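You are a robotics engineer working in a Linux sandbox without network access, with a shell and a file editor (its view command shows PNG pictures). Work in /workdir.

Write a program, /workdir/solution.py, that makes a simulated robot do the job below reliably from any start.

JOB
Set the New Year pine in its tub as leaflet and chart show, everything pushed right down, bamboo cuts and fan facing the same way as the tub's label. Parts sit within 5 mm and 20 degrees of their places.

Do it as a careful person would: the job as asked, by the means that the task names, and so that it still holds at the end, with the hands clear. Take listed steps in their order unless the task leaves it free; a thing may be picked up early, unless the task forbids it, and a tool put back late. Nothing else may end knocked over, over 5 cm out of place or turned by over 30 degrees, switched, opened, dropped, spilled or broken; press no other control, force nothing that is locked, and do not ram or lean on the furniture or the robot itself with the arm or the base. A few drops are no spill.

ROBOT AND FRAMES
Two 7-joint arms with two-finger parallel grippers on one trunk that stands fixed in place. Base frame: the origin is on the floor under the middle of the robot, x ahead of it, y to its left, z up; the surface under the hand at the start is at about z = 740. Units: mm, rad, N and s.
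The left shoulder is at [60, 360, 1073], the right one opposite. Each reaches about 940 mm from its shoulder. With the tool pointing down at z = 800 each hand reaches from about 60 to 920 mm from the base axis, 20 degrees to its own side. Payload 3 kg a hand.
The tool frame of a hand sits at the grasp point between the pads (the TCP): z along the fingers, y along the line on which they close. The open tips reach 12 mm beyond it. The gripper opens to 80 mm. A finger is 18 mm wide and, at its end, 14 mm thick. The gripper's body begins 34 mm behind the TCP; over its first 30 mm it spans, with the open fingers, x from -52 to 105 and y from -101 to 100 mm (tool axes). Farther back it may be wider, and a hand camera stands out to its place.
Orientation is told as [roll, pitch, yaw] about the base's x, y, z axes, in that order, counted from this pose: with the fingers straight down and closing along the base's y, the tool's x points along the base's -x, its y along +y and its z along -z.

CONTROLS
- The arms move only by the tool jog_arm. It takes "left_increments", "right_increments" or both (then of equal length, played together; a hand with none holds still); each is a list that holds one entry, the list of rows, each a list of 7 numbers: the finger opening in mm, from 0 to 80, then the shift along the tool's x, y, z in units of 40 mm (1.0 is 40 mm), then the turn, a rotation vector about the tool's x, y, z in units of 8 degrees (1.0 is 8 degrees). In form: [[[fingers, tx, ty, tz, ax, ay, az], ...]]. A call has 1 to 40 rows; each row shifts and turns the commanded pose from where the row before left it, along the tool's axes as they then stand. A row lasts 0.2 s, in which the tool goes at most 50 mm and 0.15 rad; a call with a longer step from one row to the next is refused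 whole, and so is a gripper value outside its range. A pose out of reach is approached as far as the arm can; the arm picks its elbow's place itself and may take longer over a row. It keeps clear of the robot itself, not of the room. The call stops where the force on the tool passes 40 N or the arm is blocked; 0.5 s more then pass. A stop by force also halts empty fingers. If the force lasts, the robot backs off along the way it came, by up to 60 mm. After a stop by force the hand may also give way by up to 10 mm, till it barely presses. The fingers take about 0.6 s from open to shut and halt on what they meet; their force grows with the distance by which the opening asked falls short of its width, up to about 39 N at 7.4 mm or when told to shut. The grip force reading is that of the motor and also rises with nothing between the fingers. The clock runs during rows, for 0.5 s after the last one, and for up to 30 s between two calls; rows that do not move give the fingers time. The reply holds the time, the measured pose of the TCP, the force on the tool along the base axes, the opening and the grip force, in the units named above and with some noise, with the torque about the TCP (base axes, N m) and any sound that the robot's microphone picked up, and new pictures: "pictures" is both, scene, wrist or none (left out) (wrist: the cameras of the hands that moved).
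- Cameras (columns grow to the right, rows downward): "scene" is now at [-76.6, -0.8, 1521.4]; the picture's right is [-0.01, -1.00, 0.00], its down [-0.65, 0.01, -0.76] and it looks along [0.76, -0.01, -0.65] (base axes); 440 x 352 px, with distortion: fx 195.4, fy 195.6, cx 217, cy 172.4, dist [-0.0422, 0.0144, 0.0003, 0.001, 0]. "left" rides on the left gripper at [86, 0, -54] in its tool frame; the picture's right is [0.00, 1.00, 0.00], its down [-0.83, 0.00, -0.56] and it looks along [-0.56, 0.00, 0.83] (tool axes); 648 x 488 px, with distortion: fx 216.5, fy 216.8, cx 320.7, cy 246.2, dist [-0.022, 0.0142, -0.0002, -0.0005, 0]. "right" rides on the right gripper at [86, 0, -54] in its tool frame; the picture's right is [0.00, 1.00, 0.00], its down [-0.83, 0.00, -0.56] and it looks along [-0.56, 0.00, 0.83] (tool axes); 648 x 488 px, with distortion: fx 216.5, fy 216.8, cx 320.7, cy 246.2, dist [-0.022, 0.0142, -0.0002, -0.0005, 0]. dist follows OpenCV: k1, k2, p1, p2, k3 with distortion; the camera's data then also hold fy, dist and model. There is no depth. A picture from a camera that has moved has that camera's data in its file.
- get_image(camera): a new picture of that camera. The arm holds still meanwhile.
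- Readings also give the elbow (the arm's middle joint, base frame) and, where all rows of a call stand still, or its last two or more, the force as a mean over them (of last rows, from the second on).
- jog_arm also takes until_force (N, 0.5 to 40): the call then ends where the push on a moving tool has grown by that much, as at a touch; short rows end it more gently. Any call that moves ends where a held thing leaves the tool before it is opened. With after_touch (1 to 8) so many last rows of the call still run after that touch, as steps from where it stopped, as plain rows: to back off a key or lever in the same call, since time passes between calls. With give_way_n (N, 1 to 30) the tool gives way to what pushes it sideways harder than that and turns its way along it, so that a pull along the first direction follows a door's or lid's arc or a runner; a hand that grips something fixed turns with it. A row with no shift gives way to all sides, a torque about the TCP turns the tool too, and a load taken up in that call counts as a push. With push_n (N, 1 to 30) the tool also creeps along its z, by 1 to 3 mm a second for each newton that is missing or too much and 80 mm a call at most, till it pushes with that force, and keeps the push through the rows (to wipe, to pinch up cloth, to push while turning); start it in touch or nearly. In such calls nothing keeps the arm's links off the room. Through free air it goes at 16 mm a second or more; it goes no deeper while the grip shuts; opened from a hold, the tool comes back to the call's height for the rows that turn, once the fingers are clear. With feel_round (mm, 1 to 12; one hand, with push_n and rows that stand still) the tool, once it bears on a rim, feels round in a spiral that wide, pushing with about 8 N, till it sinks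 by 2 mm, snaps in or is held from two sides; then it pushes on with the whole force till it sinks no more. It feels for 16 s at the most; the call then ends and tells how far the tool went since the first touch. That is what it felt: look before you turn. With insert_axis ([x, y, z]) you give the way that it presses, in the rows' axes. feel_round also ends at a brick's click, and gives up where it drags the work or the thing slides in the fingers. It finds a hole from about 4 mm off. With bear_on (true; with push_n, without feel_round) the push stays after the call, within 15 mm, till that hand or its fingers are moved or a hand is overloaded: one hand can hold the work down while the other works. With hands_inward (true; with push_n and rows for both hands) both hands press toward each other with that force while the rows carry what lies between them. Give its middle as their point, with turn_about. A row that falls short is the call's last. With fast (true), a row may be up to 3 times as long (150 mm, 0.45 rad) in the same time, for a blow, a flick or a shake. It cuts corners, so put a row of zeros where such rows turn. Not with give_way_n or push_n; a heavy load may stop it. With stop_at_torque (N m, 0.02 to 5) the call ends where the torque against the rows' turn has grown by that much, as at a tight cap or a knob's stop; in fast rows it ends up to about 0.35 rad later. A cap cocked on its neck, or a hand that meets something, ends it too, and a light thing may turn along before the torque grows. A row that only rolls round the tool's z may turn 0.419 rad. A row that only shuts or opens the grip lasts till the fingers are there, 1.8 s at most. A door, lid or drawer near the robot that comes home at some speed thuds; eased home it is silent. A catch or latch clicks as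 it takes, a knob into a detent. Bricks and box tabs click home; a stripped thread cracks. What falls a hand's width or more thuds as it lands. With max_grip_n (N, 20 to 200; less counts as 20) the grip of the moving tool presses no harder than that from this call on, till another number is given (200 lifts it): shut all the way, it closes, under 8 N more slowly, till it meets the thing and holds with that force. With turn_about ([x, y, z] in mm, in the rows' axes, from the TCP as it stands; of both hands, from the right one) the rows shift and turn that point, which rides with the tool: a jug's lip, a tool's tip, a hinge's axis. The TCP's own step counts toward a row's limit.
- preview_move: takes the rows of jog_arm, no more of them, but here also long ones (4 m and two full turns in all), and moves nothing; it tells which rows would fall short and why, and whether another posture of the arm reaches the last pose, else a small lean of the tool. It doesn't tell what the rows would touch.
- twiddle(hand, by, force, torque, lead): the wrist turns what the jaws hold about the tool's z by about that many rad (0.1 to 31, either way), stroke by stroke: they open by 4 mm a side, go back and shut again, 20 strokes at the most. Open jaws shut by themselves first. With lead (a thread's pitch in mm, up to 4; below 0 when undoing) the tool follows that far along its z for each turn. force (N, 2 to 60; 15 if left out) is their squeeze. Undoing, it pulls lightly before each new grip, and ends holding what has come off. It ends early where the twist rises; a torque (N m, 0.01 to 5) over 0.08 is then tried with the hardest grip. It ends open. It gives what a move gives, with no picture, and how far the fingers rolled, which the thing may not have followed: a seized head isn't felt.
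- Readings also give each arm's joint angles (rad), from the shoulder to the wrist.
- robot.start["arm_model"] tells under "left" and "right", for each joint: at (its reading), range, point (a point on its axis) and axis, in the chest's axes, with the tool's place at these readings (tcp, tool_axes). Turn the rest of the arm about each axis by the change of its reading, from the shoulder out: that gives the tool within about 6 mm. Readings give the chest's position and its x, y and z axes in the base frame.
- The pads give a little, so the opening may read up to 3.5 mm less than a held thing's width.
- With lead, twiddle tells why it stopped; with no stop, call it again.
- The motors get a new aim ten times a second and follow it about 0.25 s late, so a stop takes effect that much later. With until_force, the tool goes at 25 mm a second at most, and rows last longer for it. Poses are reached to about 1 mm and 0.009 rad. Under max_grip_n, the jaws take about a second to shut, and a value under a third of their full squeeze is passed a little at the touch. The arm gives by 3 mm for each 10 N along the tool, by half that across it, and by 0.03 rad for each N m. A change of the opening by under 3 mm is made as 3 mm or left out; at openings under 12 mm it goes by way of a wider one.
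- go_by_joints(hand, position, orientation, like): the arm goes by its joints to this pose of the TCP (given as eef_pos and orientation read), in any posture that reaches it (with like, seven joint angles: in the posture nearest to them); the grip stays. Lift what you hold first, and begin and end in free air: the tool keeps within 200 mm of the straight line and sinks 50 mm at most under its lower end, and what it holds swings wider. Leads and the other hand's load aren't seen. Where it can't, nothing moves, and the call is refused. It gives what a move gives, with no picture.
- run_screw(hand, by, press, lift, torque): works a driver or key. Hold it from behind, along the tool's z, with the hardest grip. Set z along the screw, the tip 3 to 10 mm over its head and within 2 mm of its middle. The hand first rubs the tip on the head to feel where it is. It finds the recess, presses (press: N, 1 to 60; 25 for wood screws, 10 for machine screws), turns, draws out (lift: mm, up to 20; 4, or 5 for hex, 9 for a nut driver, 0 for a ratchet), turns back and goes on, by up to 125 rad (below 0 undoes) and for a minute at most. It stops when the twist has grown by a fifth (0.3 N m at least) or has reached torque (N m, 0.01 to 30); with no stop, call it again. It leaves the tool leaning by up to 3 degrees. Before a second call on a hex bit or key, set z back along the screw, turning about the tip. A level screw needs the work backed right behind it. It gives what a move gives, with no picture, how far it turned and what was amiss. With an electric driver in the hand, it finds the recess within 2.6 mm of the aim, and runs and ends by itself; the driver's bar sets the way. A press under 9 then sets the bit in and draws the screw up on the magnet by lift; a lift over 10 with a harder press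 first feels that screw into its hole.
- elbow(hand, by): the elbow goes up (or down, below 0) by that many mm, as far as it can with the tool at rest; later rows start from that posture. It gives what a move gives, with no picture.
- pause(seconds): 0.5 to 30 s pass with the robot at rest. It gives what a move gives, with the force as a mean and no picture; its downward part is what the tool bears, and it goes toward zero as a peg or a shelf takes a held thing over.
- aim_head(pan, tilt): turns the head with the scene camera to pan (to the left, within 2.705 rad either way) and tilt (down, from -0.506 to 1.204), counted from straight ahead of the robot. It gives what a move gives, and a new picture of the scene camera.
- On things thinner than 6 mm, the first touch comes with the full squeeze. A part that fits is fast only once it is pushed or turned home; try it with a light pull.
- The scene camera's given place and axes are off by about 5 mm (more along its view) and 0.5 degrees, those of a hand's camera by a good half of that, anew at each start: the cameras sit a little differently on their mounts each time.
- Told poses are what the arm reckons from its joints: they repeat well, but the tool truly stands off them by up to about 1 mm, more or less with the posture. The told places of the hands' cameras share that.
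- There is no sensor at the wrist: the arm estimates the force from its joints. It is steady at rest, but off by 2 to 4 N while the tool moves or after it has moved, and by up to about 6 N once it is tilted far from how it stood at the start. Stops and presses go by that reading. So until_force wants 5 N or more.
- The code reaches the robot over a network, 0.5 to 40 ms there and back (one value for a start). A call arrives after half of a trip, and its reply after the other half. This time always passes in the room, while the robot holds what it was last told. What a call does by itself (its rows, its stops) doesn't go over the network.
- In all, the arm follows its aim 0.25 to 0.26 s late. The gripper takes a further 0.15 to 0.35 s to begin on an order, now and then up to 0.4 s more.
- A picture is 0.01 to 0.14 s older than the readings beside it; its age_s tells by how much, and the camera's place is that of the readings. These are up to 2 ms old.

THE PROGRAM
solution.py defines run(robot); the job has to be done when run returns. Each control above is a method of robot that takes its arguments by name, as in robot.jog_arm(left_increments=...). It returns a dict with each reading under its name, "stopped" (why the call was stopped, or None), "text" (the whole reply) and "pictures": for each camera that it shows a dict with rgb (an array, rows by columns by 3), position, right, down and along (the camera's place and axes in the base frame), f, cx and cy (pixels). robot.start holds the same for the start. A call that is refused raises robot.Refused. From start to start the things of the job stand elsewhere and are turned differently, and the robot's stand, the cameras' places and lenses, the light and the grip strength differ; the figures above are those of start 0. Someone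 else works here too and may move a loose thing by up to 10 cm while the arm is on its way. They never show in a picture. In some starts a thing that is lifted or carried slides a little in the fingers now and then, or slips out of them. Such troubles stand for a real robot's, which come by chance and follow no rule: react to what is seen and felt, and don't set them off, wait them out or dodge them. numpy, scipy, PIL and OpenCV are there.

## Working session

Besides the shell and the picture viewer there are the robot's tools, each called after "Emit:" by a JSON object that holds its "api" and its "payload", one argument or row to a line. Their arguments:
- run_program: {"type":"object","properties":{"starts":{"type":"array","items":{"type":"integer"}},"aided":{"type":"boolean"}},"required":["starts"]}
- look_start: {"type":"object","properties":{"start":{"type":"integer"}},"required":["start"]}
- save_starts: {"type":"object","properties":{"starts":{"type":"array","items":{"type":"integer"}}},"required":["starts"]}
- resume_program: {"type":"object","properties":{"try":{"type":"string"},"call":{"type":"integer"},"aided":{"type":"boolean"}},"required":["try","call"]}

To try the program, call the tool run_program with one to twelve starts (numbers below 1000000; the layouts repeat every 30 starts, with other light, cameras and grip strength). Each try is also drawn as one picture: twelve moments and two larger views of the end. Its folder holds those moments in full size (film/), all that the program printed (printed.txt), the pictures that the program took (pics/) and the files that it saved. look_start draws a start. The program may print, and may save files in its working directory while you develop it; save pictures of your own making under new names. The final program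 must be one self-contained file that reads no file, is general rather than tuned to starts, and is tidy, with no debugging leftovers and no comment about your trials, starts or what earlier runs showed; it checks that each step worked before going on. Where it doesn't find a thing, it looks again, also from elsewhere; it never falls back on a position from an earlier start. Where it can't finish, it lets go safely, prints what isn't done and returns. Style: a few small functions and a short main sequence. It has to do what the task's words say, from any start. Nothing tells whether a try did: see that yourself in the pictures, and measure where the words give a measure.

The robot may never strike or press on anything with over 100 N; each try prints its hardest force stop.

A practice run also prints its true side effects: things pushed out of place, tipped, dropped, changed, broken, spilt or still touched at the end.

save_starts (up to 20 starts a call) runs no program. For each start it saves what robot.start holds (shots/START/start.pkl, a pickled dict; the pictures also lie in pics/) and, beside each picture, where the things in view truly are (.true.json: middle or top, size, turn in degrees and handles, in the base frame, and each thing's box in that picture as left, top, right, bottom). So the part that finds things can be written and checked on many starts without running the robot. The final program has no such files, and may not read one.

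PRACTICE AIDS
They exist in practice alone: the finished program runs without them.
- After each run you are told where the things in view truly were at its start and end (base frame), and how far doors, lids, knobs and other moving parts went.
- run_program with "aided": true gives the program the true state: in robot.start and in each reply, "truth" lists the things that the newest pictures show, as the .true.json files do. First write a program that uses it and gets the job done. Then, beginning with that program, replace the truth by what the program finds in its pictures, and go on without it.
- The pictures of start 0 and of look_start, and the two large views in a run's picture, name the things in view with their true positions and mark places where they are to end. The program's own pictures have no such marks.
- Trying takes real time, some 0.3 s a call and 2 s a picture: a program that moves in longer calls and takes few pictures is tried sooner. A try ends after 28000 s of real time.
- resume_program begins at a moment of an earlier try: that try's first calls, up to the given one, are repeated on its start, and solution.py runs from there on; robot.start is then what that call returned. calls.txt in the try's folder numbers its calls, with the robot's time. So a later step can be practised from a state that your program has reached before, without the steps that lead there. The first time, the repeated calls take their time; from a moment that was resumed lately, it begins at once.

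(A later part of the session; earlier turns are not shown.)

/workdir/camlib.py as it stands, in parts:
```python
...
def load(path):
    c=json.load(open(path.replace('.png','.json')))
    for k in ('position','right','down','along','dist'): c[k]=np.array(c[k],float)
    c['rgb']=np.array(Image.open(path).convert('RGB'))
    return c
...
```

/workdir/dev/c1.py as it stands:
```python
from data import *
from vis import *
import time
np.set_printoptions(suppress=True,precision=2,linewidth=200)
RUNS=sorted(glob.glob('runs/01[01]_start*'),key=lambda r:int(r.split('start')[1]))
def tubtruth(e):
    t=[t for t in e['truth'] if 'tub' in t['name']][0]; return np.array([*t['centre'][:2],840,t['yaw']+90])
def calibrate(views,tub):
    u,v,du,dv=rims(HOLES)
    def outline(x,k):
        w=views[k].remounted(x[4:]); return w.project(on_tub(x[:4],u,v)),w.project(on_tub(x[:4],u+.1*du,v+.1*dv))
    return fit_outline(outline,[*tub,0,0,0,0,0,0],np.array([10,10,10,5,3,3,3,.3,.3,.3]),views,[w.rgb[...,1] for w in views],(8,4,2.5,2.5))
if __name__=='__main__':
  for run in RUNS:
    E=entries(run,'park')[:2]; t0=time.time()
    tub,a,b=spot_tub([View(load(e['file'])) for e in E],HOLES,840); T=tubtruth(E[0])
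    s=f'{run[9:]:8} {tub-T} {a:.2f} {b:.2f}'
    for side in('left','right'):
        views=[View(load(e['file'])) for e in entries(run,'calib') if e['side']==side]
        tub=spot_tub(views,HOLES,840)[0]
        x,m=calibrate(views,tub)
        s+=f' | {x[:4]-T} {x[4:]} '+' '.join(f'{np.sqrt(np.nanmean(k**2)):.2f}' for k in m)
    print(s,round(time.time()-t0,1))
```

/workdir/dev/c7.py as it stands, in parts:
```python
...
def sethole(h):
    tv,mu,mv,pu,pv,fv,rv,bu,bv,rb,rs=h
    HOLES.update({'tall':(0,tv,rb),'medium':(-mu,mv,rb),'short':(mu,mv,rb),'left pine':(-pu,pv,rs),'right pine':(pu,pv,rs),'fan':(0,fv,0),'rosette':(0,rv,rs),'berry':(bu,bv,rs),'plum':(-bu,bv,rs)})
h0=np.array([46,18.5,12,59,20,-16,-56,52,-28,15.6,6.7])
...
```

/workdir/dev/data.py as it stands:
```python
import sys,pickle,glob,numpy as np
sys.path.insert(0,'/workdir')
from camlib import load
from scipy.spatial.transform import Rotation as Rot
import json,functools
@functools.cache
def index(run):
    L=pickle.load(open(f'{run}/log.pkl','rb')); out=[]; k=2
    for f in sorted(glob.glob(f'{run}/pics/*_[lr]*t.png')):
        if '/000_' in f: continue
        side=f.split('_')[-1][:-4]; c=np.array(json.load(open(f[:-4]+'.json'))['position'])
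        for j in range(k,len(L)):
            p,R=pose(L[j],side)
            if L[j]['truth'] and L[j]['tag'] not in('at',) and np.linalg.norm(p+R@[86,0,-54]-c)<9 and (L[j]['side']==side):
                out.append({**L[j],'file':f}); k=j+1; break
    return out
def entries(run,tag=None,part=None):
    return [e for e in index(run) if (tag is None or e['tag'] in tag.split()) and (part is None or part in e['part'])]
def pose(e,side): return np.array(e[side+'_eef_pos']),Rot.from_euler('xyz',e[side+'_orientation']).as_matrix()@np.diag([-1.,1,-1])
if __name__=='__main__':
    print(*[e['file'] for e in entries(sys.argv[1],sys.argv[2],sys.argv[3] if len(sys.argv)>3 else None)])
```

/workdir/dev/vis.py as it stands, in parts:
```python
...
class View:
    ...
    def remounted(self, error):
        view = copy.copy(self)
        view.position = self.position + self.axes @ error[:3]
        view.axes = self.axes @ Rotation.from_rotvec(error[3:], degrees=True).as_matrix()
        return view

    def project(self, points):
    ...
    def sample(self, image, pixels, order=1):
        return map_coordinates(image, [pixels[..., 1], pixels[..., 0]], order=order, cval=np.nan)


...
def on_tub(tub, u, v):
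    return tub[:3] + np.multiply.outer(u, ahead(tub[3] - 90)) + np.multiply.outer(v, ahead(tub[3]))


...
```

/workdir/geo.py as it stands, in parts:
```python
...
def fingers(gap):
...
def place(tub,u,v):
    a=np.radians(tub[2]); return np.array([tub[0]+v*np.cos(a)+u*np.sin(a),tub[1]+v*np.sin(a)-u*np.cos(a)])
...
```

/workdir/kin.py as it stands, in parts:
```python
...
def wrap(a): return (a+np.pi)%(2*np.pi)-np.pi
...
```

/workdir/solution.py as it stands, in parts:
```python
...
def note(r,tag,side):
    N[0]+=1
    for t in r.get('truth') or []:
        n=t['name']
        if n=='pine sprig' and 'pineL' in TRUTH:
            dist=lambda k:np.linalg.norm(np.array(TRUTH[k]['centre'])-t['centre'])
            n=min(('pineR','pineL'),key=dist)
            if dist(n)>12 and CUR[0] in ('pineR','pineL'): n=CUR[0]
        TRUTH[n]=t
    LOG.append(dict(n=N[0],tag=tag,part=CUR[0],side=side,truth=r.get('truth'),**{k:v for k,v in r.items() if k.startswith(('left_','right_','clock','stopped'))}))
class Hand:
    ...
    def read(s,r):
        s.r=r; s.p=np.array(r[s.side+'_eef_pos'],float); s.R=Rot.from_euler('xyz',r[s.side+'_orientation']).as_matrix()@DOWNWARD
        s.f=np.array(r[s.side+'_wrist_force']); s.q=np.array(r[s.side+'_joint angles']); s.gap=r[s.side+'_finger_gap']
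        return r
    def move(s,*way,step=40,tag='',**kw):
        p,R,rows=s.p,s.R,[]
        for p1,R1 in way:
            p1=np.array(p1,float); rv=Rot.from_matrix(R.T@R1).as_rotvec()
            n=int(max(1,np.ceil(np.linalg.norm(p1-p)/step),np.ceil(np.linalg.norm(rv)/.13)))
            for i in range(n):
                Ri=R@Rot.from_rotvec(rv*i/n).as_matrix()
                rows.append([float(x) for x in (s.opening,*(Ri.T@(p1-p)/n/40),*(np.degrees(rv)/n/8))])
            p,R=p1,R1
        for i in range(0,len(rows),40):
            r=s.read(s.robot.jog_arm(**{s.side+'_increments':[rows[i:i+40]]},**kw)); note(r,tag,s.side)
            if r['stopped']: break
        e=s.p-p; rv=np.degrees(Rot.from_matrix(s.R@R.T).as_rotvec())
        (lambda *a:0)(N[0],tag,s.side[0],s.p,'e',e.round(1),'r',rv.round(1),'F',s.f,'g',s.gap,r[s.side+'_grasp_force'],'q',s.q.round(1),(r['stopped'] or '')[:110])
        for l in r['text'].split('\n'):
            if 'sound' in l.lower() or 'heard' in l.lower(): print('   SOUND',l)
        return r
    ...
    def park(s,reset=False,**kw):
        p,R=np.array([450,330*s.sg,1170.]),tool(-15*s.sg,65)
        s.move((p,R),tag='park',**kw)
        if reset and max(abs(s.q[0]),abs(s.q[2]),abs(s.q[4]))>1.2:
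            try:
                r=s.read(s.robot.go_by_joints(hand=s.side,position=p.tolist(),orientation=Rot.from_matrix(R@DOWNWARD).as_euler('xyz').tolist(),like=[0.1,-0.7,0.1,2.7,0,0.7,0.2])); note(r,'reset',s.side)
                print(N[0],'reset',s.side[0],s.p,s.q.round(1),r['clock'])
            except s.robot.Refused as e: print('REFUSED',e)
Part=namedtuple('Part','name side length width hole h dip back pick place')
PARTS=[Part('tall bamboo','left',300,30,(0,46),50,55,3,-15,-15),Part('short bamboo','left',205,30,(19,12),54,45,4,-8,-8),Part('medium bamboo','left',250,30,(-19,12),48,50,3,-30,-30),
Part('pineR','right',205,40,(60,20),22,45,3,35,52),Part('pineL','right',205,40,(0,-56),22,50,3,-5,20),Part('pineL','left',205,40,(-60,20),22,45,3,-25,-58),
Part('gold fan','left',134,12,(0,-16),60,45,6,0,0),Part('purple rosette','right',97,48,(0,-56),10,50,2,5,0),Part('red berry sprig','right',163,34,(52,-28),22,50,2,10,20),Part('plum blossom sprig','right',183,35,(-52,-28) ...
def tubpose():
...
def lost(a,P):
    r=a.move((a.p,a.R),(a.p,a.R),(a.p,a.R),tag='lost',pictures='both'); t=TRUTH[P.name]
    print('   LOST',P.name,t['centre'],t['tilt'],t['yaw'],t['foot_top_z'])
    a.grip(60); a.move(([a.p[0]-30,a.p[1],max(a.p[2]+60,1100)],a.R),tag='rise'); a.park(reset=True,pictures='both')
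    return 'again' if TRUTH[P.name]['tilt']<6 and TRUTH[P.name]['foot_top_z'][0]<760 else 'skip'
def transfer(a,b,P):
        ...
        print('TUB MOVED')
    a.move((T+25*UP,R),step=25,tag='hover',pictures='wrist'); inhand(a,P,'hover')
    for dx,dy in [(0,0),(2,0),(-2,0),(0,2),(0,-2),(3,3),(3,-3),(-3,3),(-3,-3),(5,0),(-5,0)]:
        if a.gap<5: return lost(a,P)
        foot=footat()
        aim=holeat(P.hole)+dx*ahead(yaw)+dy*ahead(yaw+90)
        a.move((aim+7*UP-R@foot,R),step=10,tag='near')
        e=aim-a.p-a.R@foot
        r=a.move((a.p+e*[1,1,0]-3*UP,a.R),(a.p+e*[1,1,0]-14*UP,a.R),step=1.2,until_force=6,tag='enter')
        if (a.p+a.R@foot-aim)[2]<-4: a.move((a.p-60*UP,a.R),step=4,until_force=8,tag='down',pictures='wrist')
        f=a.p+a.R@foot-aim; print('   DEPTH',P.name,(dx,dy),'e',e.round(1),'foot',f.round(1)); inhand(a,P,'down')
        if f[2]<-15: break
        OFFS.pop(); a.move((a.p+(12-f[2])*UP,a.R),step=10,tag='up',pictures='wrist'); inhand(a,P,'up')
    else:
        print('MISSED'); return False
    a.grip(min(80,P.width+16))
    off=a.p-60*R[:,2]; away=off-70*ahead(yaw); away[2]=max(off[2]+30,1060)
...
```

```bash
cd /workdir
cat > dev/k1.py <<'E'
from c1 import *
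B={'bamboo':((770,360),800,980),'cut':((770,360),1008,1036),'stem':((770,-280),790,830),'pine':((770,-358),870,940),'plum':((770,-280),860,920),'berry':((630,-220),855,900),'rosette':((630,-320),830,842),'fanstem':((629,220),790,830),'fandisc':((629,220),850,872),'fangold':((629,241),862,866),'table':((560,300),740,740),'tableR':((700,-420),740,740),'block':((770,320),782,782),'tubtop':None}
S={k:[] for k in B}
for run in RUNS:
    for e in entries(run,'survey'):
        w=View(load(e['file'])); T=tubtruth(entries(run,'calib')[0])
        for k,b in B.items():
            if b is None: P=on_tub(T,np.array([-30,30,25]),np.array([-50,-50,-20]))
            else:
                if (b[0][1]>0)!=(e['side']=='left'): continue
                P=np.array([[*b[0],z] for z in np.linspace(b[1],b[2],12)])
            px=w.project(P); c=np.stack([w.sample(gaussian_filter(w.rgb[...,i],1),px) for i in range(3)],-1)
            if np.isfinite(c).all(): S[k].append(c)
for k,v in S.items():
    c=np.concatenate(v); l=np.log(c+12); q=lambda a:np.percentile(a,[3,25,50,75,97])
    print(f'{k:8}',np.median(c,0).round(),'g-r',q(l[:,1]-l[:,0]),'b-g',q(l[:,2]-l[:,1]),'g',q(l[:,1]))
E
python dev/k1.py; python - <<'E'
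import sys; sys.path.insert(0,'/workdir/dev')
import os; os.chdir('/workdir')
from c1 import *
from camlib import rect
T=[]
for run in RUNS[4:8]:
    e=entries(run,'look','fan')[0]; views=[View(load(q['file'])) for q in entries(run,'calib') if q['side']=='left']
    x,_=calibrate(views,tubtruth(e)); w=View(load(e['file'])).remounted(x[4:])
    u,v=np.meshgrid(np.arange(-40,40,.25),np.arange(890,775,-.25))
    px=w.project(np.stack([0*u+627,220-u,v],-1)).astype(np.float32); im=cv2.remap(w.rgb.astype(np.uint8),px[...,0],px[...,1],cv2.INTER_CUBIC)
    for k in range(0,460,40): cv2.line(im,(0,k),(8,k),(0,255,255))
    for k in range(0,320,40): cv2.line(im,(k,0),(k,8),(0,255,255))
    T.append(im)
cv2.imwrite('v.png',np.hstack(T)[...,::-1])
E
```

```text
bamboo   [64. 91. 30.] g-r [-0.15  0.19  0.3   0.35  0.44] b-g [-1.03 -0.96 -0.91 -0.65 -0.05] g [2.91 4.46 4.64 4.78 4.97]
cut      [214. 203. 178.] g-r [-0.15 -0.07 -0.05 -0.03  0.02] b-g [-0.23 -0.16 -0.12 -0.09 -0.02] g [4.34 5.19 5.37 5.48 5.59]
stem     [52. 58. 27.] g-r [-0.22  0.01  0.07  0.13  0.2 ] b-g [-0.72 -0.63 -0.57 -0.51 -0.29] g [3.79 4.08 4.25 4.35 4.76]
pine     [3. 5. 2.] g-r [-0.15  0.01  0.1   0.15  0.31] b-g [-0.45 -0.23 -0.16 -0.11 -0.05] g [2.63 2.75 2.85 3.02 3.53]
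plum     [164. 117. 121.] g-r [-0.55 -0.41 -0.34 -0.21 -0.07] b-g [-0.13 -0.01  0.03  0.08  0.15] g [3.72 4.51 4.86 5.08 5.36]
berry    [114.  19.  16.] g-r [-1.72 -1.55 -1.36 -1.16 -0.9 ] b-g [-0.23 -0.11 -0.08 -0.05 -0.02] g [2.73 3.08 3.42 3.78 4.24]
rosette  [103.  46.  81.] g-r [-0.89 -0.71 -0.62 -0.53 -0.31] b-g [0.19 0.32 0.38 0.46 0.75] g [2.6  3.28 4.05 4.43 4.9 ]
fanstem  [125.  20.   9.] g-r [-1.64 -1.56 -1.49 -1.36 -0.76] b-g [-0.55 -0.44 -0.39 -0.32 -0.23] g [3.08 3.33 3.45 3.56 4.22]
fandisc  [163.  84.  59.] g-r [-1.39 -0.89 -0.58 -0.42 -0.29] b-g [-0.85 -0.55 -0.17 -0.13 -0.05] g [3.55 4.18 4.57 4.84 5.09]
fangold  [181. 129.  47.] g-r [-0.48 -0.33 -0.28 -0.24 -0.15] b-g [-0.98 -0.92 -0.89 -0.84 -0.63] g [4.61 4.85 4.95 5.08 5.26]
table    [154. 108.  77.] g-r [-0.4  -0.37 -0.35 -0.33 -0.25] b-g [-0.35 -0.32 -0.31 -0.27 -0.17] g [4.48 4.72 4.78 4.84 4.93]
tableR   [138.  86.  52.] g-r [-0.48 -0.43 -0.41 -0.37 -0.33] b-g [-0.46 -0.41 -0.37 -0.34 -0.08] g [4.22 4.39 4.58 4.77 4.95]
block    [221. 191. 134.] g-r [-0.18 -0.14 -0.13 -0.12 -0.06] b-g [-0.42 -0.36 -0.33 -0.32 -0.23] g [5.13 5.3  5.31 5.37 5.48]
tubtop   [84. 99. 62.] g-r [0.07 0.09 0.12 0.14 0.21] b-g [-0.47 -0.43 -0.4  -0.37 -0.29] g [4.37 4.64 4.71 4.76 4.88]
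```

View /workdir/v.png

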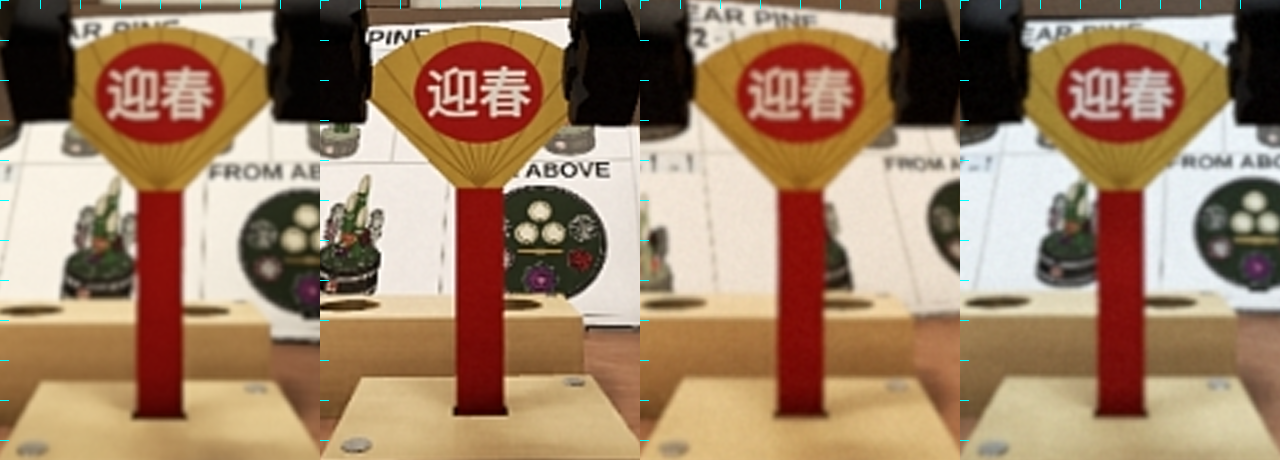

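```bash
cd /workdir && df -h . | tail -1 && head -12 runs/011_start5/calls.txt | cut -c1-150 && cat > dev/core.py <<'E'
"""Set up the New Year pine: find the tub and each part by camera, and plant the parts in the leaflet's order.

Poses are 4x4 matrices in the base frame, in mm; angles are in degrees. The tub's frame lies in the middle of its
top, with x pointing away from the label. A part's frame lies at its foot, with z up the part and x away from its face.
"""
from collections import namedtuple

import cv2
import numpy as np
from numpy.linalg import inv, norm
from scipy.ndimage import gaussian_filter, map_coordinates
from scipy.optimize import least_squares
from scipy.spatial.transform import Rotation

UP = np.array([0.0, 0.0, 1.0])
FINGERS_DOWN = np.diag([-1.0, 1.0, -1.0, 1.0])
TABLE, TUB_HEIGHT, TUB_RADIUS, HOLE_DEPTH = 740, 100, 82, 50
HOLDER_FLOOR, HOLDER_DEPTH = 8, 34
TRIES = 5

# The chart: x, y and radius of each hole in the tub's frame. The fan's hole is a slot.
HOLES = {'tall': (46, 0, 15.6), 'medium': (12, 18.5, 15.6), 'short': (12, -18.5, 15.6),
         'left pine': (20, 59, 6.6), 'right pine': (20, -59, 6.6), 'fan': (-16, 0, 0),
         'rosette': (-56, 0, 6.6), 'berry': (-28, -52, 6.6), 'plum': (-28, 52, 6.6)}

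# Colours as log(green / red), log(blue / green) and log(green).
COLOURS = {'cane': (0.3, -0.9, 4.6), 'cut': (-0.05, -0.12, 5.3), 'stem': (0.2, -0.55, 4.1), 'needles': (0.1, -0.2, 2.9),
           'pink': (-0.35, 0.05, 4.9), 'red': (-1.4, -0.2, 3.4), 'purple': (-0.62, 0.4, 4.0), 'gold': (-0.28, -0.9, 4.9)}

# width: where it is gripped; shaft: length of its plain lower end; mix: weights of red, green and blue in which that
# end looks dark; bands: colour, lower and upper height and half width of the stretches by which the part is known.
Part = namedtuple('Part', 'name length width shaft radius mix bands')


def bamboo(name, length):
    return Part(name, length, 30, length - 60, 15, (1, -1, 0),
                [('cane', 60, 100, 15), ('cane', length - 85, length - 65, 15), ('cut', length - 38, length - 14, 0)])


def sprig(name, length, width, shaft, colour, low):
    return Part(name, length, width, shaft, 6, (1, 0, 0), [('stem', 42, shaft - 4, 6), (colour, low, length - 8, width / 2)])


PINE = sprig('pine sprig', 205, 40, 84, 'needles', 120)
FAN = Part('gold fan', 134, 12, 88, 0, (0, 1, 0), [('red', 56, 86, 6), ('gold', 96, 104, 12)])

# The hand takes the part `below` its top and `back` from its axis, with the fingers `dip` under the level. It heads
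# `pick` to the left of the part's x, and `place` to the left of the tub's x, so as to clear the neighbours.
Step = namedtuple('Step', 'part side hole below back dip pick place')
STEPS = [Step(bamboo('tall bamboo', 300), 'left', 'tall', 52, 3, 57, -15, -15),
         Step(bamboo('short bamboo', 205), 'left', 'short', 54, 4, 45, -8, -8),
         Step(bamboo('medium bamboo', 250), 'left', 'medium', 50, 3, 52, -30, -30),
         Step(PINE, 'right', 'right pine', 22, 3, 47, 35, 52),
         # Only the left hand can set the left pine; the right hand passes it over by way of a free hole.
         Step(PINE, 'right', 'rosette', 22, 3, 50, -5, 20),
         Step(PINE, 'left', 'left pine', 22, 3, 47, -25, -56),
         Step(FAN, 'left', 'fan', 60, 6, 45, 0, 0),
         Step(sprig('purple rosette', 97, 48, 66, 'purple', 80), 'right', 'rosette', 10, 2, 50, 5, 0),
         Step(sprig('red berry sprig', 163, 34, 84, 'red', 108), 'right', 'berry', 22, 2, 50, 10, 20),
         Step(sprig('plum blossom sprig', 183, 35, 84, 'pink', 112), 'right', 'plum', 22, 2, 50, 5, 12)]


class Setback(Exception):
    """A step did not work."""


# ---------------------------------------------------------------- poses

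def frame(position=(0, 0, 0), turn=(0, 0, 0)):
    pose = np.eye(4)
    pose[:3, :3], pose[:3, 3] = Rotation.from_rotvec(turn, degrees=True).as_matrix(), position
    return pose


def upright(position, yaw):
    return frame(position, (0, 0, yaw))


def tool_at(position, yaw, dip):
    return upright(position, yaw) @ frame(turn=(0, dip - 90, 0)) @ FINGERS_DOWN


def placed(pose, points):
    return np.asarray(points) @ pose[:3, :3].T + pose[:3, 3]


def unit(vectors):
    return vectors / norm(vectors, axis=-1, keepdims=True)


def backed(tool, back, up, left=0):
    """The tool's pose shifted against its heading, upward and to its left."""
    ahead = unit(tool[:3, 2] * [1, 1, 0])
    return frame(up * UP - back * ahead + left * np.cross(UP, ahead)) @ tool


def raised(pose, height):
    return frame(max(height - pose[2, 3], 0) * UP) @ pose


# ---------------------------------------------------------------- pictures

class View:
    """A picture and the pose of the camera that took it."""

    def __init__(self, picture, pose):
        self.rgb, self.pose = np.asarray(picture['rgb'], np.float32), pose
        self.focal = np.array([picture['f'], picture.get('fy', picture['f'])])
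        self.centre = np.array([picture['cx'], picture['cy']])
        self.dist = picture.get('dist', [0] * 5)

    def project(self, points, remount=np.eye(4)):
        seen = placed(inv(self.pose @ remount), points)
        x, y = np.moveaxis(seen[..., :2] / np.maximum(seen[..., 2:], 1), -1, 0)
        k1, k2, p1, p2, k3 = self.dist
        r2 = np.minimum(x * x + y * y, 4)
        gain = 1 + r2 * (k1 + r2 * (k2 + r2 * k3))
        return np.stack([x * gain + 2 * p1 * x * y + p2 * (r2 + 2 * x * x),
                         y * gain + 2 * p2 * x * y + p1 * (r2 + 2 * y * y)], -1) * self.focal + self.centre

    def tones(self):
        red, green, blue = np.moveaxis(np.log(gaussian_filter(self.rgb, (0.7, 0.7, 0)) + 12), -1, 0)
        return np.stack([green - red, blue - green, green], -1)

    def likeness(self, colour):
        return np.exp(-0.5 * (((self.tones() - COLOURS[colour]) / (0.25, 0.25, 0.6)) ** 2).sum(-1))


def sample(image, pixels, outside=0.0):
    return map_coordinates(image, [pixels[..., 1], pixels[..., 0]], order=1, cval=outside)


def find_edges(image, pixels, outward, reach):
    """The strongest step from dark to light within reach of each pixel, and how far it is to be trusted."""
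    steps = np.arange(-reach - 1, reach + 1.01, 0.25)
    lines = pixels[:, None] + steps[:, None] * outward[:, None]
    profile = np.mean([sample(image, lines + k * outward[:, None, ::-1] * [1, -1], np.nan) for k in (-1, 0, 1)], 0)
    rise, steps = np.nan_to_num(profile[:, 8:] - profile[:, :-8]), steps[4:-4]
    peak, top = steps[rise.argmax(1)], rise.max(1)
    weight = np.clip(rise - 0.6 * top[:, None], 0, None) * (np.abs(steps - peak[:, None]) <= 1.5) + 1e-9
    found = pixels + (weight @ steps / weight.sum(1))[:, None] * outward
    return found, ((top > 4) & (np.abs(peak) < reach)) * np.minimum(top / 15, 1)


def fit_outlines(outlines, images, spread, reaches):
    """The correction x that lays the outlines of something dark on the images' edges, and the share that fits in each.

    outlines(x) gives, for each image, pairs of pixels that point clockwise round the dark area. spread is x's likely size.
    """
    spread = np.array(spread, float)
    x = 0 * spread
    for reach in reaches:
        marks = []
        for image, (pixels, onward) in zip(images, outlines(x)):
            outward = unit(onward - pixels)[:, ::-1] * [1, -1]
            marks.append((outward, *find_edges(image, pixels, outward, reach)))

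        def misses(x):
            return [(((pixels - found) * outward).sum(1), trust) for (pixels, _), (outward, found, trust) in zip(outlines(x), marks)]

        def residuals(x):
            return np.concatenate([trust * miss / np.sqrt(1 + (4 * miss / reach) ** 2) for miss, trust in misses(x)] + [x / spread])

        x = least_squares(residuals, x, x_scale=spread, max_nfev=15).x
    return x, np.array([np.mean((np.abs(miss) < 1) & (trust > 0)) for miss, trust in misses(x)])


# ---------------------------------------------------------------- the tub

def rims(holes):
    """Pairs of points that point clockwise round the holes, in the tub's frame."""
    pairs = []
    for x, y, radius in (HOLES[name] for name in holes):
        turns = np.linspace(0, -2 * np.pi, 24 if radius > 10 else 16, endpoint=False) + [[0], [-0.01]]
        ring = np.stack([np.cos(turns), np.sin(turns), 0 * turns], -1)
        pairs.append([x, y, 0] + (radius * ring if radius else [3.1, 6.6, 0] * ring / np.abs(ring).max(-1, keepdims=True)))
    return np.concatenate(pairs, 1)


def spot_tub(views, holes, top):
    """The tub's rough pose: a green disc at that height with the chart's pattern of dark holes."""
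    plan = np.stack(np.meshgrid(np.arange(450, 1000, 2.0), np.arange(-330, 330, 2.0), top, indexing='ij'), -1)[:, :, 0]
    green = np.mean([sample(np.clip(view.tones()[..., 0] / 0.1, -1, 1), view.project(plan)) for view in views], 0)
    light = np.mean([sample(view.tones()[..., 2], view.project(plan), 4.5) for view in views], 0)
    distance = 2 * np.hypot(*np.mgrid[-50:51, -50:51])

    def contrast(image, inner, outer):
        core, ring = distance < inner - 1, (distance > inner + 1) & (distance < outer)
        return cv2.filter2D(image, -1, core / core.sum() - ring / ring.sum())

    middle = np.unravel_index(contrast(green, TUB_RADIUS, 98).argmax(), green.shape)
    i, j, yaw = np.meshgrid(middle[0] + np.arange(-7, 8), middle[1] + np.arange(-7, 8), np.radians(np.arange(-180, 180, 1.5)))
    score = 0
    for x, y, radius in (HOLES[name] for name in holes):
        dark = np.minimum(-contrast(light, radius or 5, radius + 8), 0.7)
        score = score + map_coordinates(dark, [i + (x * np.cos(yaw) - y * np.sin(yaw)) / 2,
                                               j + (x * np.sin(yaw) + y * np.cos(yaw)) / 2], order=1)
    best = score.argmax()
    return upright(plan[0, 0] + [2 * i.flat[best], 2 * j.flat[best], 0], np.degrees(yaw.flat[best]))


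def fit_tub(views, tub, holes, spread, reaches):
    """The tub's pose from the holes' rims, the error of the camera's mount, and the share of the rims that fits."""
    pairs = rims(holes)

    def corrected(x):
        return tub @ upright(x[:3], x[3]), frame(x[4:7], x[7:]) if len(x) > 4 else np.eye(4)

    def outlines(x):
        pose, remount = corrected(x)
        return [view.project(placed(pose, pairs), remount) for view in views]

    x, shares = fit_outlines(outlines, [view.rgb[..., 1] for view in views], spread, reaches)
    return *corrected(x), shares


# ---------------------------------------------------------------- the parts

def resemblance(views, part, feet, standing_free=True):
    """How well the part's worst band shows above each of these feet; a part that stands free shows none of it beside it."""
    scores = np.zeros((len(part.bands), len(feet)))
    for view in views:
        aside = unit(np.cross(UP, feet - view.pose[:3, 3]))[:, None]
        for score, (colour, low, high, half) in zip(scores, part.bands):
            image, line = view.likeness(colour), feet[:, None] + np.linspace(low, high, 6)[:, None] * UP
            lanes = [(-half / 3, 0.5), (half / 3, 0.5)] + [(-half - 6, -0.4), (half + 6, -0.4)] * bool(half and standing_free)
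            score += sum(gain * sample(image, view.project(line + shift * aside)).mean(1) for shift, gain in lanes)
    return scores.min(0) / len(views)


def spot_part(views, part, tub, sign):
    """The rough foot of the part in a holder on that side of the table; of two alike, the one nearer the tub."""
    floor = tub[2, 3] - TUB_HEIGHT + HOLDER_FLOOR
    feet = np.stack(np.meshgrid(np.arange(550, 900, 3.0), sign * np.arange(60, 480, 3.0), floor), -1).reshape(-1, 3)
    distance = norm(feet[:, :2] - tub[:2, 3], axis=1)
    score = resemblance(views, part, feet) * (distance > TUB_RADIUS + 15)
    if score.max() < 0.2:
        return None
    nearest = feet[np.where(score > 0.6 * score.max(), distance, np.inf).argmin()]
    return feet[(score * (norm(feet - nearest, axis=1) < 35)).argmax()]


def silhouette(view, part, pose, low, high):
    """Pairs of points that point clockwise along the outline of the part's shaft between two heights, in its frame."""
    turns = np.linspace(0, 2 * np.pi, 48, endpoint=False)
    section = part.radius * np.c_[np.cos(turns), np.sin(turns)] if part.radius else np.array([(2.5, 6), (2.5, -6), (-2.5, -6), (-2.5, 6)])
    rings = [(low, 1), (high, 1)] if low or part.radius > 10 else [(0, 0.45), (7, 1), (high, 1)]
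    shape = np.array([(*point, z) for z, scale in rings for point in scale * section])
    seen = placed(inv(view.pose) @ pose, shape)
    corners = shape[cv2.convexHull(np.float32(seen[:, :2] / seen[:, 2:]), returnPoints=False)[:, 0]]
    sides = np.roll(corners, -1, 0) - corners
    ends = np.r_[0, np.cumsum(norm(sides, axis=1) * ((corners[:, 2] < 10) | (sides[:, 2] != 0)))]
    runs = np.arange(0.5, ends[-1], 1.5)
    k = np.searchsorted(ends, runs) - 1
    return corners[k] + ((runs - ends[k]) + [[0], [0.1]])[..., None] * unit(sides[k])


def fit_shaft(views, part, pose, span, pivot, spread):
    """The part's pose, shifted and leant about the pivot's height till its shaft fits the views, and the shares that fit."""
    pairs = [silhouette(view, part, pose, *span) for view in views]

    def corrected(x):
        return pose @ frame(x[:3] + pivot * UP, (*x[3:], 0)) @ frame(-pivot * UP)

    x, shares = fit_outlines(lambda x: [view.project(placed(corrected(x), pair)) for view, pair in zip(views, pairs)],
                             [view.rgb @ np.float32(part.mix) for view in views], spread, (12, 6, 3, 2, 2))
    return corrected(x), shares


def faced(views, part, pose):
    """The part's pose, turned about its axis to the way its cut or its leaf faces."""
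    if part.radius == 6:
        return pose
    poses = [pose @ upright((0, 0, 0), yaw) for yaw in np.arange(-60, 60, 0.5)]

    def seen(images, points):
        points = np.array([placed(turned, points) for turned in poses])
        return np.array([sample(image, view.project(points)) for view, image in zip(views, images)])

    if part is FAN:
        # The print on the leaf looks alike from all sides only in its true plane.
        leaf = [(-2, y, z) for y in range(-20, 21) for z in range(108, 129) if np.hypot(y, 1.3 * (z - 119)) < 20]
        tones = seen([gaussian_filter(view.rgb[..., 1], 0.7) for view in views], leaf)
        score = (unit(tones - tones.mean(-1, keepdims=True)).sum(0) ** 2).sum(-1)
    else:
        # The rim of the slanting cut is pale, with green cane right under it.
        rim = np.array([(-15 * np.cos(a), 15 * np.sin(a), part.length - 26 - 26 * np.cos(a)) for a in np.linspace(-1.2, 1.2, 25)])
        green = [view.likeness('cane') for view in views]
        score = sum(np.sign(z) * -seen(green, rim + z * UP).mean((0, 2)) for z in (-7, -4, -2, 2, 4, 7))
    return poses[score.argmax()]


# ---------------------------------------------------------------- the hands

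class Hand:
    """One arm with its gripper and camera."""

    def __init__(self, robot, side):
        self.robot, self.side, self.sign = robot, side, 1 if side == 'left' else -1
        self.opening, self.bias, self.holding = 80, np.zeros(3), False
        self.read(robot.start)
        picture, camera = robot.start['pictures'][side], np.eye(4)
        camera[:3, :3] = Rotation.from_matrix(np.transpose([picture[k] for k in ('right', 'down', 'along')])).as_matrix()
        camera[:3, 3] = picture['position']
        self.mount = inv(self.pose) @ camera

    def read(self, reply):
        turn = Rotation.from_euler('xyz', reply[self.side + '_orientation']).as_rotvec(degrees=True)
        self.pose = frame(reply[self.side + '_eef_pos'] + self.bias, turn) @ FINGERS_DOWN
        self.gap, self.joints = reply[self.side + '_finger_gap'], np.array(reply[self.side + '_joint angles'])
        if self.holding and (self.gap < 5 or reply[self.side + '_grasp_force'] < 3 or 'left the tool' in (reply['stopped'] or '')):
            self.holding = False
            raise Setback('it slipped out of the fingers')
        return reply

    def jog(self, steps, **options):
        rows = [[float(number) for number in (self.opening, *step)] for step in steps]
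        return self.read(self.robot.jog_arm(**{self.side + '_increments': [rows]}, **options))

    def move(self, *way, pace=40, settle=False, **options):
        """Go straight from pose to pose, `pace` mm a row. With until_force, tell whether a touch ended the move."""
        steps = []
        for start, end in zip((self.pose, *way), way):
            shift, turn = (inv(start) @ end)[:3, 3], Rotation.from_matrix((inv(start) @ end)[:3, :3]).as_rotvec(degrees=True)
            count = int(max(norm(shift) / pace, norm(turn) / 7.5)) + 1
            steps += [(*shift @ frame(turn=turn * k / count)[:3, :3] / count / 40, *turn / count / 8) for k in range(count)]
        steps += [np.zeros(6)] * 4 * settle
        for k in range(0, len(steps), 40):
            stopped = self.jog(steps[k:k + 40], **options)['stopped']
            if stopped and 'until_force' in options:
                return True
            if stopped:
                raise Setback(f'the {self.side} arm was stopped: {stopped}')
        return False

    def grip(self, opening):
        self.opening, self.holding = min(opening, 80), False
        self.jog([np.zeros(6)])

    def look(self, *way):
        """A view from the end of the way, once the arm has come to rest."""
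        self.move(*way)
        reply = self.jog([np.zeros(6)] * 3, pictures='wrist')
        return View(reply['pictures'][self.side], self.pose @ self.mount)

    def camera_at(self, position, yaw, dip):
        return tool_at(position, yaw, dip) @ frame(-self.mount[:3, 3])

    def park(self):
        """Wait high and to the side, and undo any twist that the arm has gathered."""
        pose = tool_at((450, 330 * self.sign, 1170), -15 * self.sign, 65)
        self.move(pose)
        if np.abs(self.joints[[0, 2, 4]]).max() > 1.2:
            orientation = Rotation.from_matrix((pose @ FINGERS_DOWN)[:3, :3]).as_euler('xyz')
            try:
                self.read(self.robot.go_by_joints(hand=self.side, position=pose[:3, 3].tolist(), orientation=orientation.tolist(),
                                                  like=[0.1, -0.7, 0.1, 2.7, 0, 0.7, 0.2]))
            except self.robot.Refused:
                pass

    def let_go(self, width):
        """Open the fingers and draw them off along themselves, then back and up."""
        self.grip(width + 16)
        clear = self.pose @ frame((0, 0, -60))
        self.move(clear, pace=20)
        return self.look(raised(backed(clear, 70, 30), 1060))

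    def survey(self, y, attempt):
        """Three views of the table about that y; each attempt takes them from other places."""
        x, z = 450 - 20 * (attempt % 3), 1020 + 35 * (attempt % 3)
        return [self.look(self.camera_at((x, y + shift, z), -shift / 8, 70)) for shift in self.sign * np.array([100, 0, -100]) + 12 * (attempt % 2)]


# ---------------------------------------------------------------- the job

class Job:
    def __init__(self, robot):
        self.hands = {side: Hand(robot, side) for side in ('left', 'right')}
        self.tub, self.filled = None, {}

    def empty_holes(self):
        return [name for name in HOLES if name not in self.filled]

    def seat(self, hole, yaw=0):
        return self.tub @ upright((*HOLES[hole][:2], -HOLE_DEPTH), yaw)

    def calibrate(self):
        """Find the tub, learn from it how each camera sits on its hand, and make the two arms agree on its place."""
        for hand in self.hands.values():
            hand.move(raised(backed(hand.pose, 0, 0), 1120)) if abs(hand.pose[2, 2]) < 0.99 else hand.move(raised(hand.pose, 1120))
            hand.park()
        for attempt in range(TRIES):
            middle = spot_tub([hand.look() for hand in self.hands.values()], HOLES, TABLE + TUB_HEIGHT)[:3, 3]
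            fits = [self.circle_tub(hand, middle + 8 * attempt * UP) for hand in self.hands.values()]
            (self.tub, _, left_shares), (other, _, right_shares) = fits
            if min(*left_shares, *right_shares) > 0.7 and norm(self.tub[:3, 3] - other[:3, 3]) < 5:
                for hand, (tub, remount, _) in zip(self.hands.values(), fits):
                    hand.mount, hand.bias = hand.mount @ remount, self.tub[:3, 3] - tub[:3, 3]
                    hand.pose = frame(hand.bias) @ hand.pose
                return
        raise Setback('the tub was not found')

    def circle_tub(self, hand, middle):
        views = [hand.look(hand.camera_at(placed(upright(middle, yaw * hand.sign), (-back, 0, up)), yaw * hand.sign, dip))
                 for yaw, dip, back, up in ((-50, 55, 130, 175), (-25, 88, 110, 190), (30, 55, 130, 175), (0, 45, 200, 130))]
        hand.move(raised(hand.pose, 1100))
        hand.park()
        guess = spot_tub(views, HOLES, TABLE + TUB_HEIGHT)
        return fit_tub(views, guess, HOLES, (20, 20, 20, 10, 6, 6, 10, 0.6, 0.6, 0.6), (10, 5, 2.5, 2))

    def refind_tub(self, hand, attempt):
        """Look for the tub anew, by the holes that are still empty."""
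        views = hand.survey(40 * hand.sign, attempt)
        hand.park()
        guess = spot_tub(views, self.empty_holes(), self.tub[2, 3])
        tub, _, shares = fit_tub(views, guess, self.empty_holes(), (3, 3, 0.1, 3), (4, 2, 2))
        if shares.max() < 0.5:
            raise Setback('the tub was not found again')
        self.tub = tub

    def find(self, step, attempt):
        """The rough pose of the step's part, the depth to which it is sunk, and the views that show it."""
        hand, part = self.hands[step.side], step.part
        waiting = [hole for hole, held in self.filled.items() if held is part and 'pine' not in hole]
        if waiting:
            if attempt:
                self.refind_tub(hand, attempt)
            return self.seat(waiting[0]), HOLE_DEPTH, hand.survey(self.tub[1, 3] + 60 * hand.sign, attempt)
        views = hand.survey(280 * hand.sign, attempt)
        foot = spot_part(views, part, self.tub, hand.sign)
        if foot is None:
            raise Setback('it was not found')
        return upright(foot, 0), HOLDER_DEPTH, views

    def pick(self, step, attempt):
        """Grip the part and draw it out of its hole. Gives its pose in the tool's frame."""
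        hand, part = self.hands[step.side], step.part
        pose, depth, views = self.find(step, attempt)
        grasp = upright((0, 0, part.length - step.below), step.pick) @ tool_at((-step.back, 0, 0), 0, step.dip)
        span, spread = (depth + 6, part.shaft), (4, 4, 0.01, 1, 1)
        pose = faced(views, part, fit_shaft(views, part, pose, span, depth, spread)[0])
        hand.opening = min(part.width + 24, 80)
        hand.move(raised(hand.pose, 1080))
        views.append(hand.look(raised(backed(pose @ grasp, 85, 85), 1060), backed(pose @ grasp, 45, 45)))
        pose, shares = fit_shaft(views, part, upright(placed(pose, depth * UP) - depth * UP, 0) @ frame(turn=(0, 0, yaw_of(pose))), span, depth, spread)
        if shares[-1] < 0.35:
            raise Setback('it is not where it was seen')
        pose = faced(views, part, pose)
        hand.move(pose @ grasp, pace=20, settle=True)
        hand.grip(0)
        if abs(hand.gap - part.width) > 7:
            raise Setback('the fingers did not close on it')
        hand.holding, self.origin, held = True, pose, inv(hand.pose) @ pose
        hand.move(pose @ frame((0, 0, depth + 8)) @ inv(held), pace=15)
        self.filled = {hole: other for hole, other in self.filled.items() if norm((self.seat(hole) - pose)[:3, 3]) > 10}
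        return held

    def measure(self, step, held):
        """Hold the part over the table's front, where both cameras see its foot, and measure how it sits in the fingers."""
        hand, other = (self.hands[side] for side in sorted(self.hands, key=lambda side: side != step.side))
        spot = np.array([545, 150 * hand.sign, TABLE + 30])
        station = upright(spot, -step.pick) @ inv(held)
        high = raised(hand.pose, station[2, 3] + (130 if hand.sign > 0 else 195))
        front = frame((min(520 - high[0, 3], 0), 0, 0)) @ high
        views = [hand.look(high, front, raised(station, high[2, 3] - 50), station)]
        yaw = 70 * hand.sign
        views.append(other.look(other.camera_at(placed(upright(spot, yaw), (-260, 0, 170)), yaw, 55)))
        other.park()
        pose, shares = fit_shaft(views, step.part, hand.pose @ held, (0, min(step.part.shaft - 25, 80) if step.part is FAN else min(step.part.shaft, 80)),
                                 step.part.length - step.below, (1, 1, 4, 1.5, 1.5))
        hand.move(raised(hand.pose, station[2, 3] + 130))
        if shares.min() < 0.4:
            raise Setback('its foot could not be measured')
        return inv(views[0].pose @ inv(hand.mount)) @ pose

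    def aim(self, step, held):
        """Bring the part up to its hole, and tell whether the camera finds the hole where it is expected."""
        hand, hole = self.hands[step.side], step.hole
        over = self.seat(hole, step.place - step.pick) @ frame(HOLE_DEPTH * UP) @ inv(held)
        ready = backed(over, 70, 60, 45 * (np.sign(HOLES[hole][1]) or hand.sign))
        view = hand.look(frame((min(540 - ready[0, 3], 0), 0, 0)) @ ready, ready)
        tub, _, shares = fit_tub([view], self.tub, self.empty_holes(), (2, 2, 0.01, 0.3), (8, 4, 2))
        tub, _, shares = fit_tub([view], tub, [hole], (2, 2, 0.01, 0.01), (2.5, 2))
        if shares[0] > 0.55:
            self.tub = tub
        return shares[0] > 0.55

    def insert(self, step, held):
        """Feel the part into its hole and push it down. Tells whether it met the bottom."""
        hand, seat = self.hands[step.side], self.seat(step.hole, step.place - step.pick)

        def tool(height, nudge=(0, 0)):
            return seat @ frame((*nudge, HOLE_DEPTH + height)) @ inv(held)

        def height():
            return (inv(seat) @ hand.pose @ held)[2, 3] - HOLE_DEPTH

        hand.move(tool(20), pace=25)
        for nudge in ((0, 0), (1.5, 0), (-1.5, 0), (0, 1.5), (0, -1.5)):
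            hand.move(tool(7, nudge), pace=10, settle=True)
            hand.move(tool(5, nudge), tool(-14, nudge), pace=1.2, until_force=6)
            if height() < -8:
                met = hand.move(frame(-50 * UP) @ hand.pose, pace=4, until_force=8)
                if met and height() < -30:
                    return True
            hand.move(frame((7 - height()) * UP) @ hand.pose, pace=10)
        hand.move(tool(20), backed(tool(60), 70, 0), pace=25)
        return False

    def plant(self, step, attempt):
        hand = self.hands[step.side]
        held = self.pick(step, attempt)
        for attempt in range(TRIES):
            held = self.measure(step, held)
            if self.aim(step, held) and self.insert(step, held):
                break
        else:
            raise Setback('it did not go into its hole')
        view = hand.let_go(step.part.width)
        self.filled[step.hole] = step.part
        if resemblance([view], step.part, self.seat(step.hole)[None, :3, 3], standing_free=False)[0] < 0.1:
            print('NOT SEEN')
        hand.park()

    def carry_out(self, step):
        hand = self.hands[step.side]
        for attempt in range(TRIES):
            try:
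                return self.plant(step, attempt)
            except Setback as setback:
                print(f'{step.part.name}: {setback}')
                if hand.holding:
                    raise
                hand.let_go(step.part.width + 8)
                hand.park()
        raise Setback('no try worked')


def yaw_of(pose):
    return np.degrees(np.arctan2(pose[1, 0], pose[0, 0]))


def run(robot):
    job = Job(robot)
    job.calibrate()
    for step in STEPS:
        job.carry_out(step)
E
cat > dev/wrap.py <<'E'


# ======================= dev wrapper
import pickle, time, traceback
np.set_printoptions(suppress=True, precision=2, linewidth=220)
_LOG, _EV, _S = [], [], dict(n=0, step=None, truth={})
_out = open('dev.txt', 'w')
def _p(*a): print(*a, file=_out, flush=True)
class _Proxy:
    def __init__(s, robot): s._r, s.start, s.Refused = robot, robot.start, robot.Refused; s._note('start', {}, robot.start)
    def _note(s, name, kw, r):
        T = r.get('truth') or []
        for t in T: _S['truth'][t['name']] = t
        _S['pines'] = [t for t in T if t['name'] == 'pine sprig'] or _S.get('pines')
        _LOG.append(dict(n=_S['n'], call=name, step=_S['step'], truth=T, **{k: v for k, v in r.items() if k.startswith(('left_', 'right_', 'clock', 'stopped'))}))
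        side = 'left' if 'left_increments' in kw else 'right'
        if r.get('stopped'): _p('   ', _S['n'], 'STOP', r['stopped'][:90], r.get(side + '_wrist_force'))
        for l in r.get('text', '').split('\n'):
            if 'sound' in l.lower() or 'heard' in l.lower(): _p('   ', _S['n'], 'SOUND', l)
    def __getattr__(s, name):
        def call(**kw):
            _S['n'] += 1
            r = getattr(s._r, name)(**kw); s._note(name, kw, r); return r
        return call
_init = View.__init__
def _vinit(self, picture, pose): _init(self, picture, pose); self.n = _S['n']
View.__init__ = _vinit
def _pack(a):
    if isinstance(a, View): return dict(view=a.n, pose=a.pose, focal=a.focal, centre=a.centre, dist=a.dist)
    if isinstance(a, (Part, Step)): return dict(kind=type(a).__name__, name=a.name if isinstance(a, Part) else STEPS.index(a))
    if isinstance(a, (list, tuple)): return [_pack(b) for b in a]
    if isinstance(a, np.ndarray) and a.size > 1000: return None
    return a
def _true(part, near):
    if not _S['truth']: return None
    L = _S['pines'] if part is PINE else [_S['truth'].get(part.name)]
    return min(L, key=lambda t: norm(t['centre'] - near)) if L and L[0] else None
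def _yaw(p): return np.degrees(np.arctan2(p[1, 0], p[0, 0]))
def _cmp(part, pose):
    c = placed(pose, (0, 0, part.length / 2)); t = _true(part, c)
    s = f'foot {pose[:3,3]} lean {np.degrees(pose[:2,2])} yaw {_yaw(pose):.1f}'
    return s + (f" | mid-true {c-t['centre']} tilt {t['tilt']} yaw {t['yaw']+90}" if t else '')
def _tub(p):
    t = _S['truth'].get('straw tub')
    return np.r_[p[:3, 3], _yaw(p)] - (np.r_[t['centre'][:2], 840, t['yaw'] + 90] if t else 0)
def _spy(name, show, owner=None):
    f = getattr(owner, name) if owner else globals()[name]
    def g(*a, **k):
        t0 = time.process_time(); r = f(*a, **k)
        if not owner: _EV.append(dict(f=name, n=_S['n'], step=_S['step'], args=_pack(a), kw=k, result=_pack(r), truth=dict(_S['truth']), pines=_S.get('pines')))
        s = show(r, *a)
        if s is not None: _p('   ', _S['n'], name, s, f'({time.process_time()-t0:.1f}s)' if time.process_time() - t0 > 1.5 and not owner else '')
        return r
    setattr(owner, name, g) if owner else globals().__setitem__(name, g)
_spy('spot_tub', lambda r, *a: _tub(r))
_spy('fit_tub', lambda r, *a: f'{_tub(r[0])} {r[2]} ' + (f'{r[1][:3,3]}' if len(a[3]) > 4 else f'{len(a[2])} holes'))
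_spy('spot_part', lambda r, *a: r if r is not None else 'None')
_spy('resemblance', lambda r, *a: f'{r.max():.2f}')
_spy('fit_shaft', lambda r, *a: f'{_cmp(a[1], r[0])} {r[1]}')
_spy('faced', lambda r, *a: f'{_yaw(r):.1f}' if a[1].radius != 6 else None)
def _held(r, job, step, *a):
    hand = job.hands[step.side]; nominal = upright((0, 0, step.part.length - step.below), step.pick) @ tool_at((-step.back, 0, 0), 0, step.dip)
    d = upright((0, 0, 0), -step.pick) @ nominal @ r
    return f'foot off {d[:3,3]} lean {np.degrees(d[:2,2])} gap {hand.gap}'
_spy('pick', _held, Job); _spy('measure', _held, Job)
_move = Hand.move
def _hmove(self, *way, **k):
    r = _move(self, *way, **k)
    if way and not r and 'until_force' not in k and norm((self.pose - way[-1])[:3, 3]) > 3: _p('   ', _S['n'], 'SHORT', self.side, (self.pose - way[-1])[:3, 3], way[-1][:3, 3], self.joints)
    if 'until_force' in k and _S.get('ins'):
        job, step, held = _S['ins']; d = inv(job.seat(step.hole)) @ self.pose @ held
        _p('   ', _S['n'], 'touch' if r else 'free', d[:3, 3], _LOG[-1][self.side + '_wrist_force'])
    return r
Hand.move = _hmove
_insert = Job.insert
def _jinsert(self, step, held, *a, **k): _S['ins'] = (self, step, held); return _insert(self, step, held, *a, **k)
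Job.insert = _jinsert
_carry = Job.carry_out
def _jcarry(self, step):
    _S['step'] = STEPS.index(step); _p('=====', _S['step'], step.part.name, step.side, _LOG[-1].get('clock'))
    r = _carry(self, step); t = _S['truth'].get('straw tub')
    if t:
        seat = placed(upright((*t['centre'][:2], 790), t['yaw'] + 90), (*HOLES[step.hole][:2], step.part.length / 2)); q = _true(step.part, seat)
        _p('    END', q['centre'] - seat, 'tilt', q['tilt'], 'yaw', q['yaw'] - t['yaw'], q['foot_top_z'], 'tub', t['centre'][:2], t['yaw'] + 90)
    return r
Job.carry_out = _jcarry
_print = print
def print(*a, **k):
    _print(*a, **k)
    if 'file' not in k: _print('!!!', *a, file=_out, flush=True)
_run = run
def run(robot):
    try: _run(_Proxy(robot))
    except Exception: print(traceback.format_exc()[-900:])
    finally: pickle.dump((_LOG, _EV), open('log.pkl', 'wb'))
E
cat > dev/build.sh <<'E'
cd /workdir && cat dev/core.py dev/wrap.py $1 > solution.py && python -m py_compile solution.py
E
sh dev/build.sh
```

```text
/dev/vda        252G  2.4G   79G   3% /
1 1.0 s jog_arm
2 2.3 s jog_arm
3 3.0 s jog_arm
4 4.4 s jog_arm
5 6.1 s jog_arm
6 7.6 s jog_arm
7 9.8 s jog_arm
8 11.6 s jog_arm
9 13.3 s jog_arm
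10 16.2 s jog_arm
11 17.9 s jog_arm
12 19.5 s jog_arm
```

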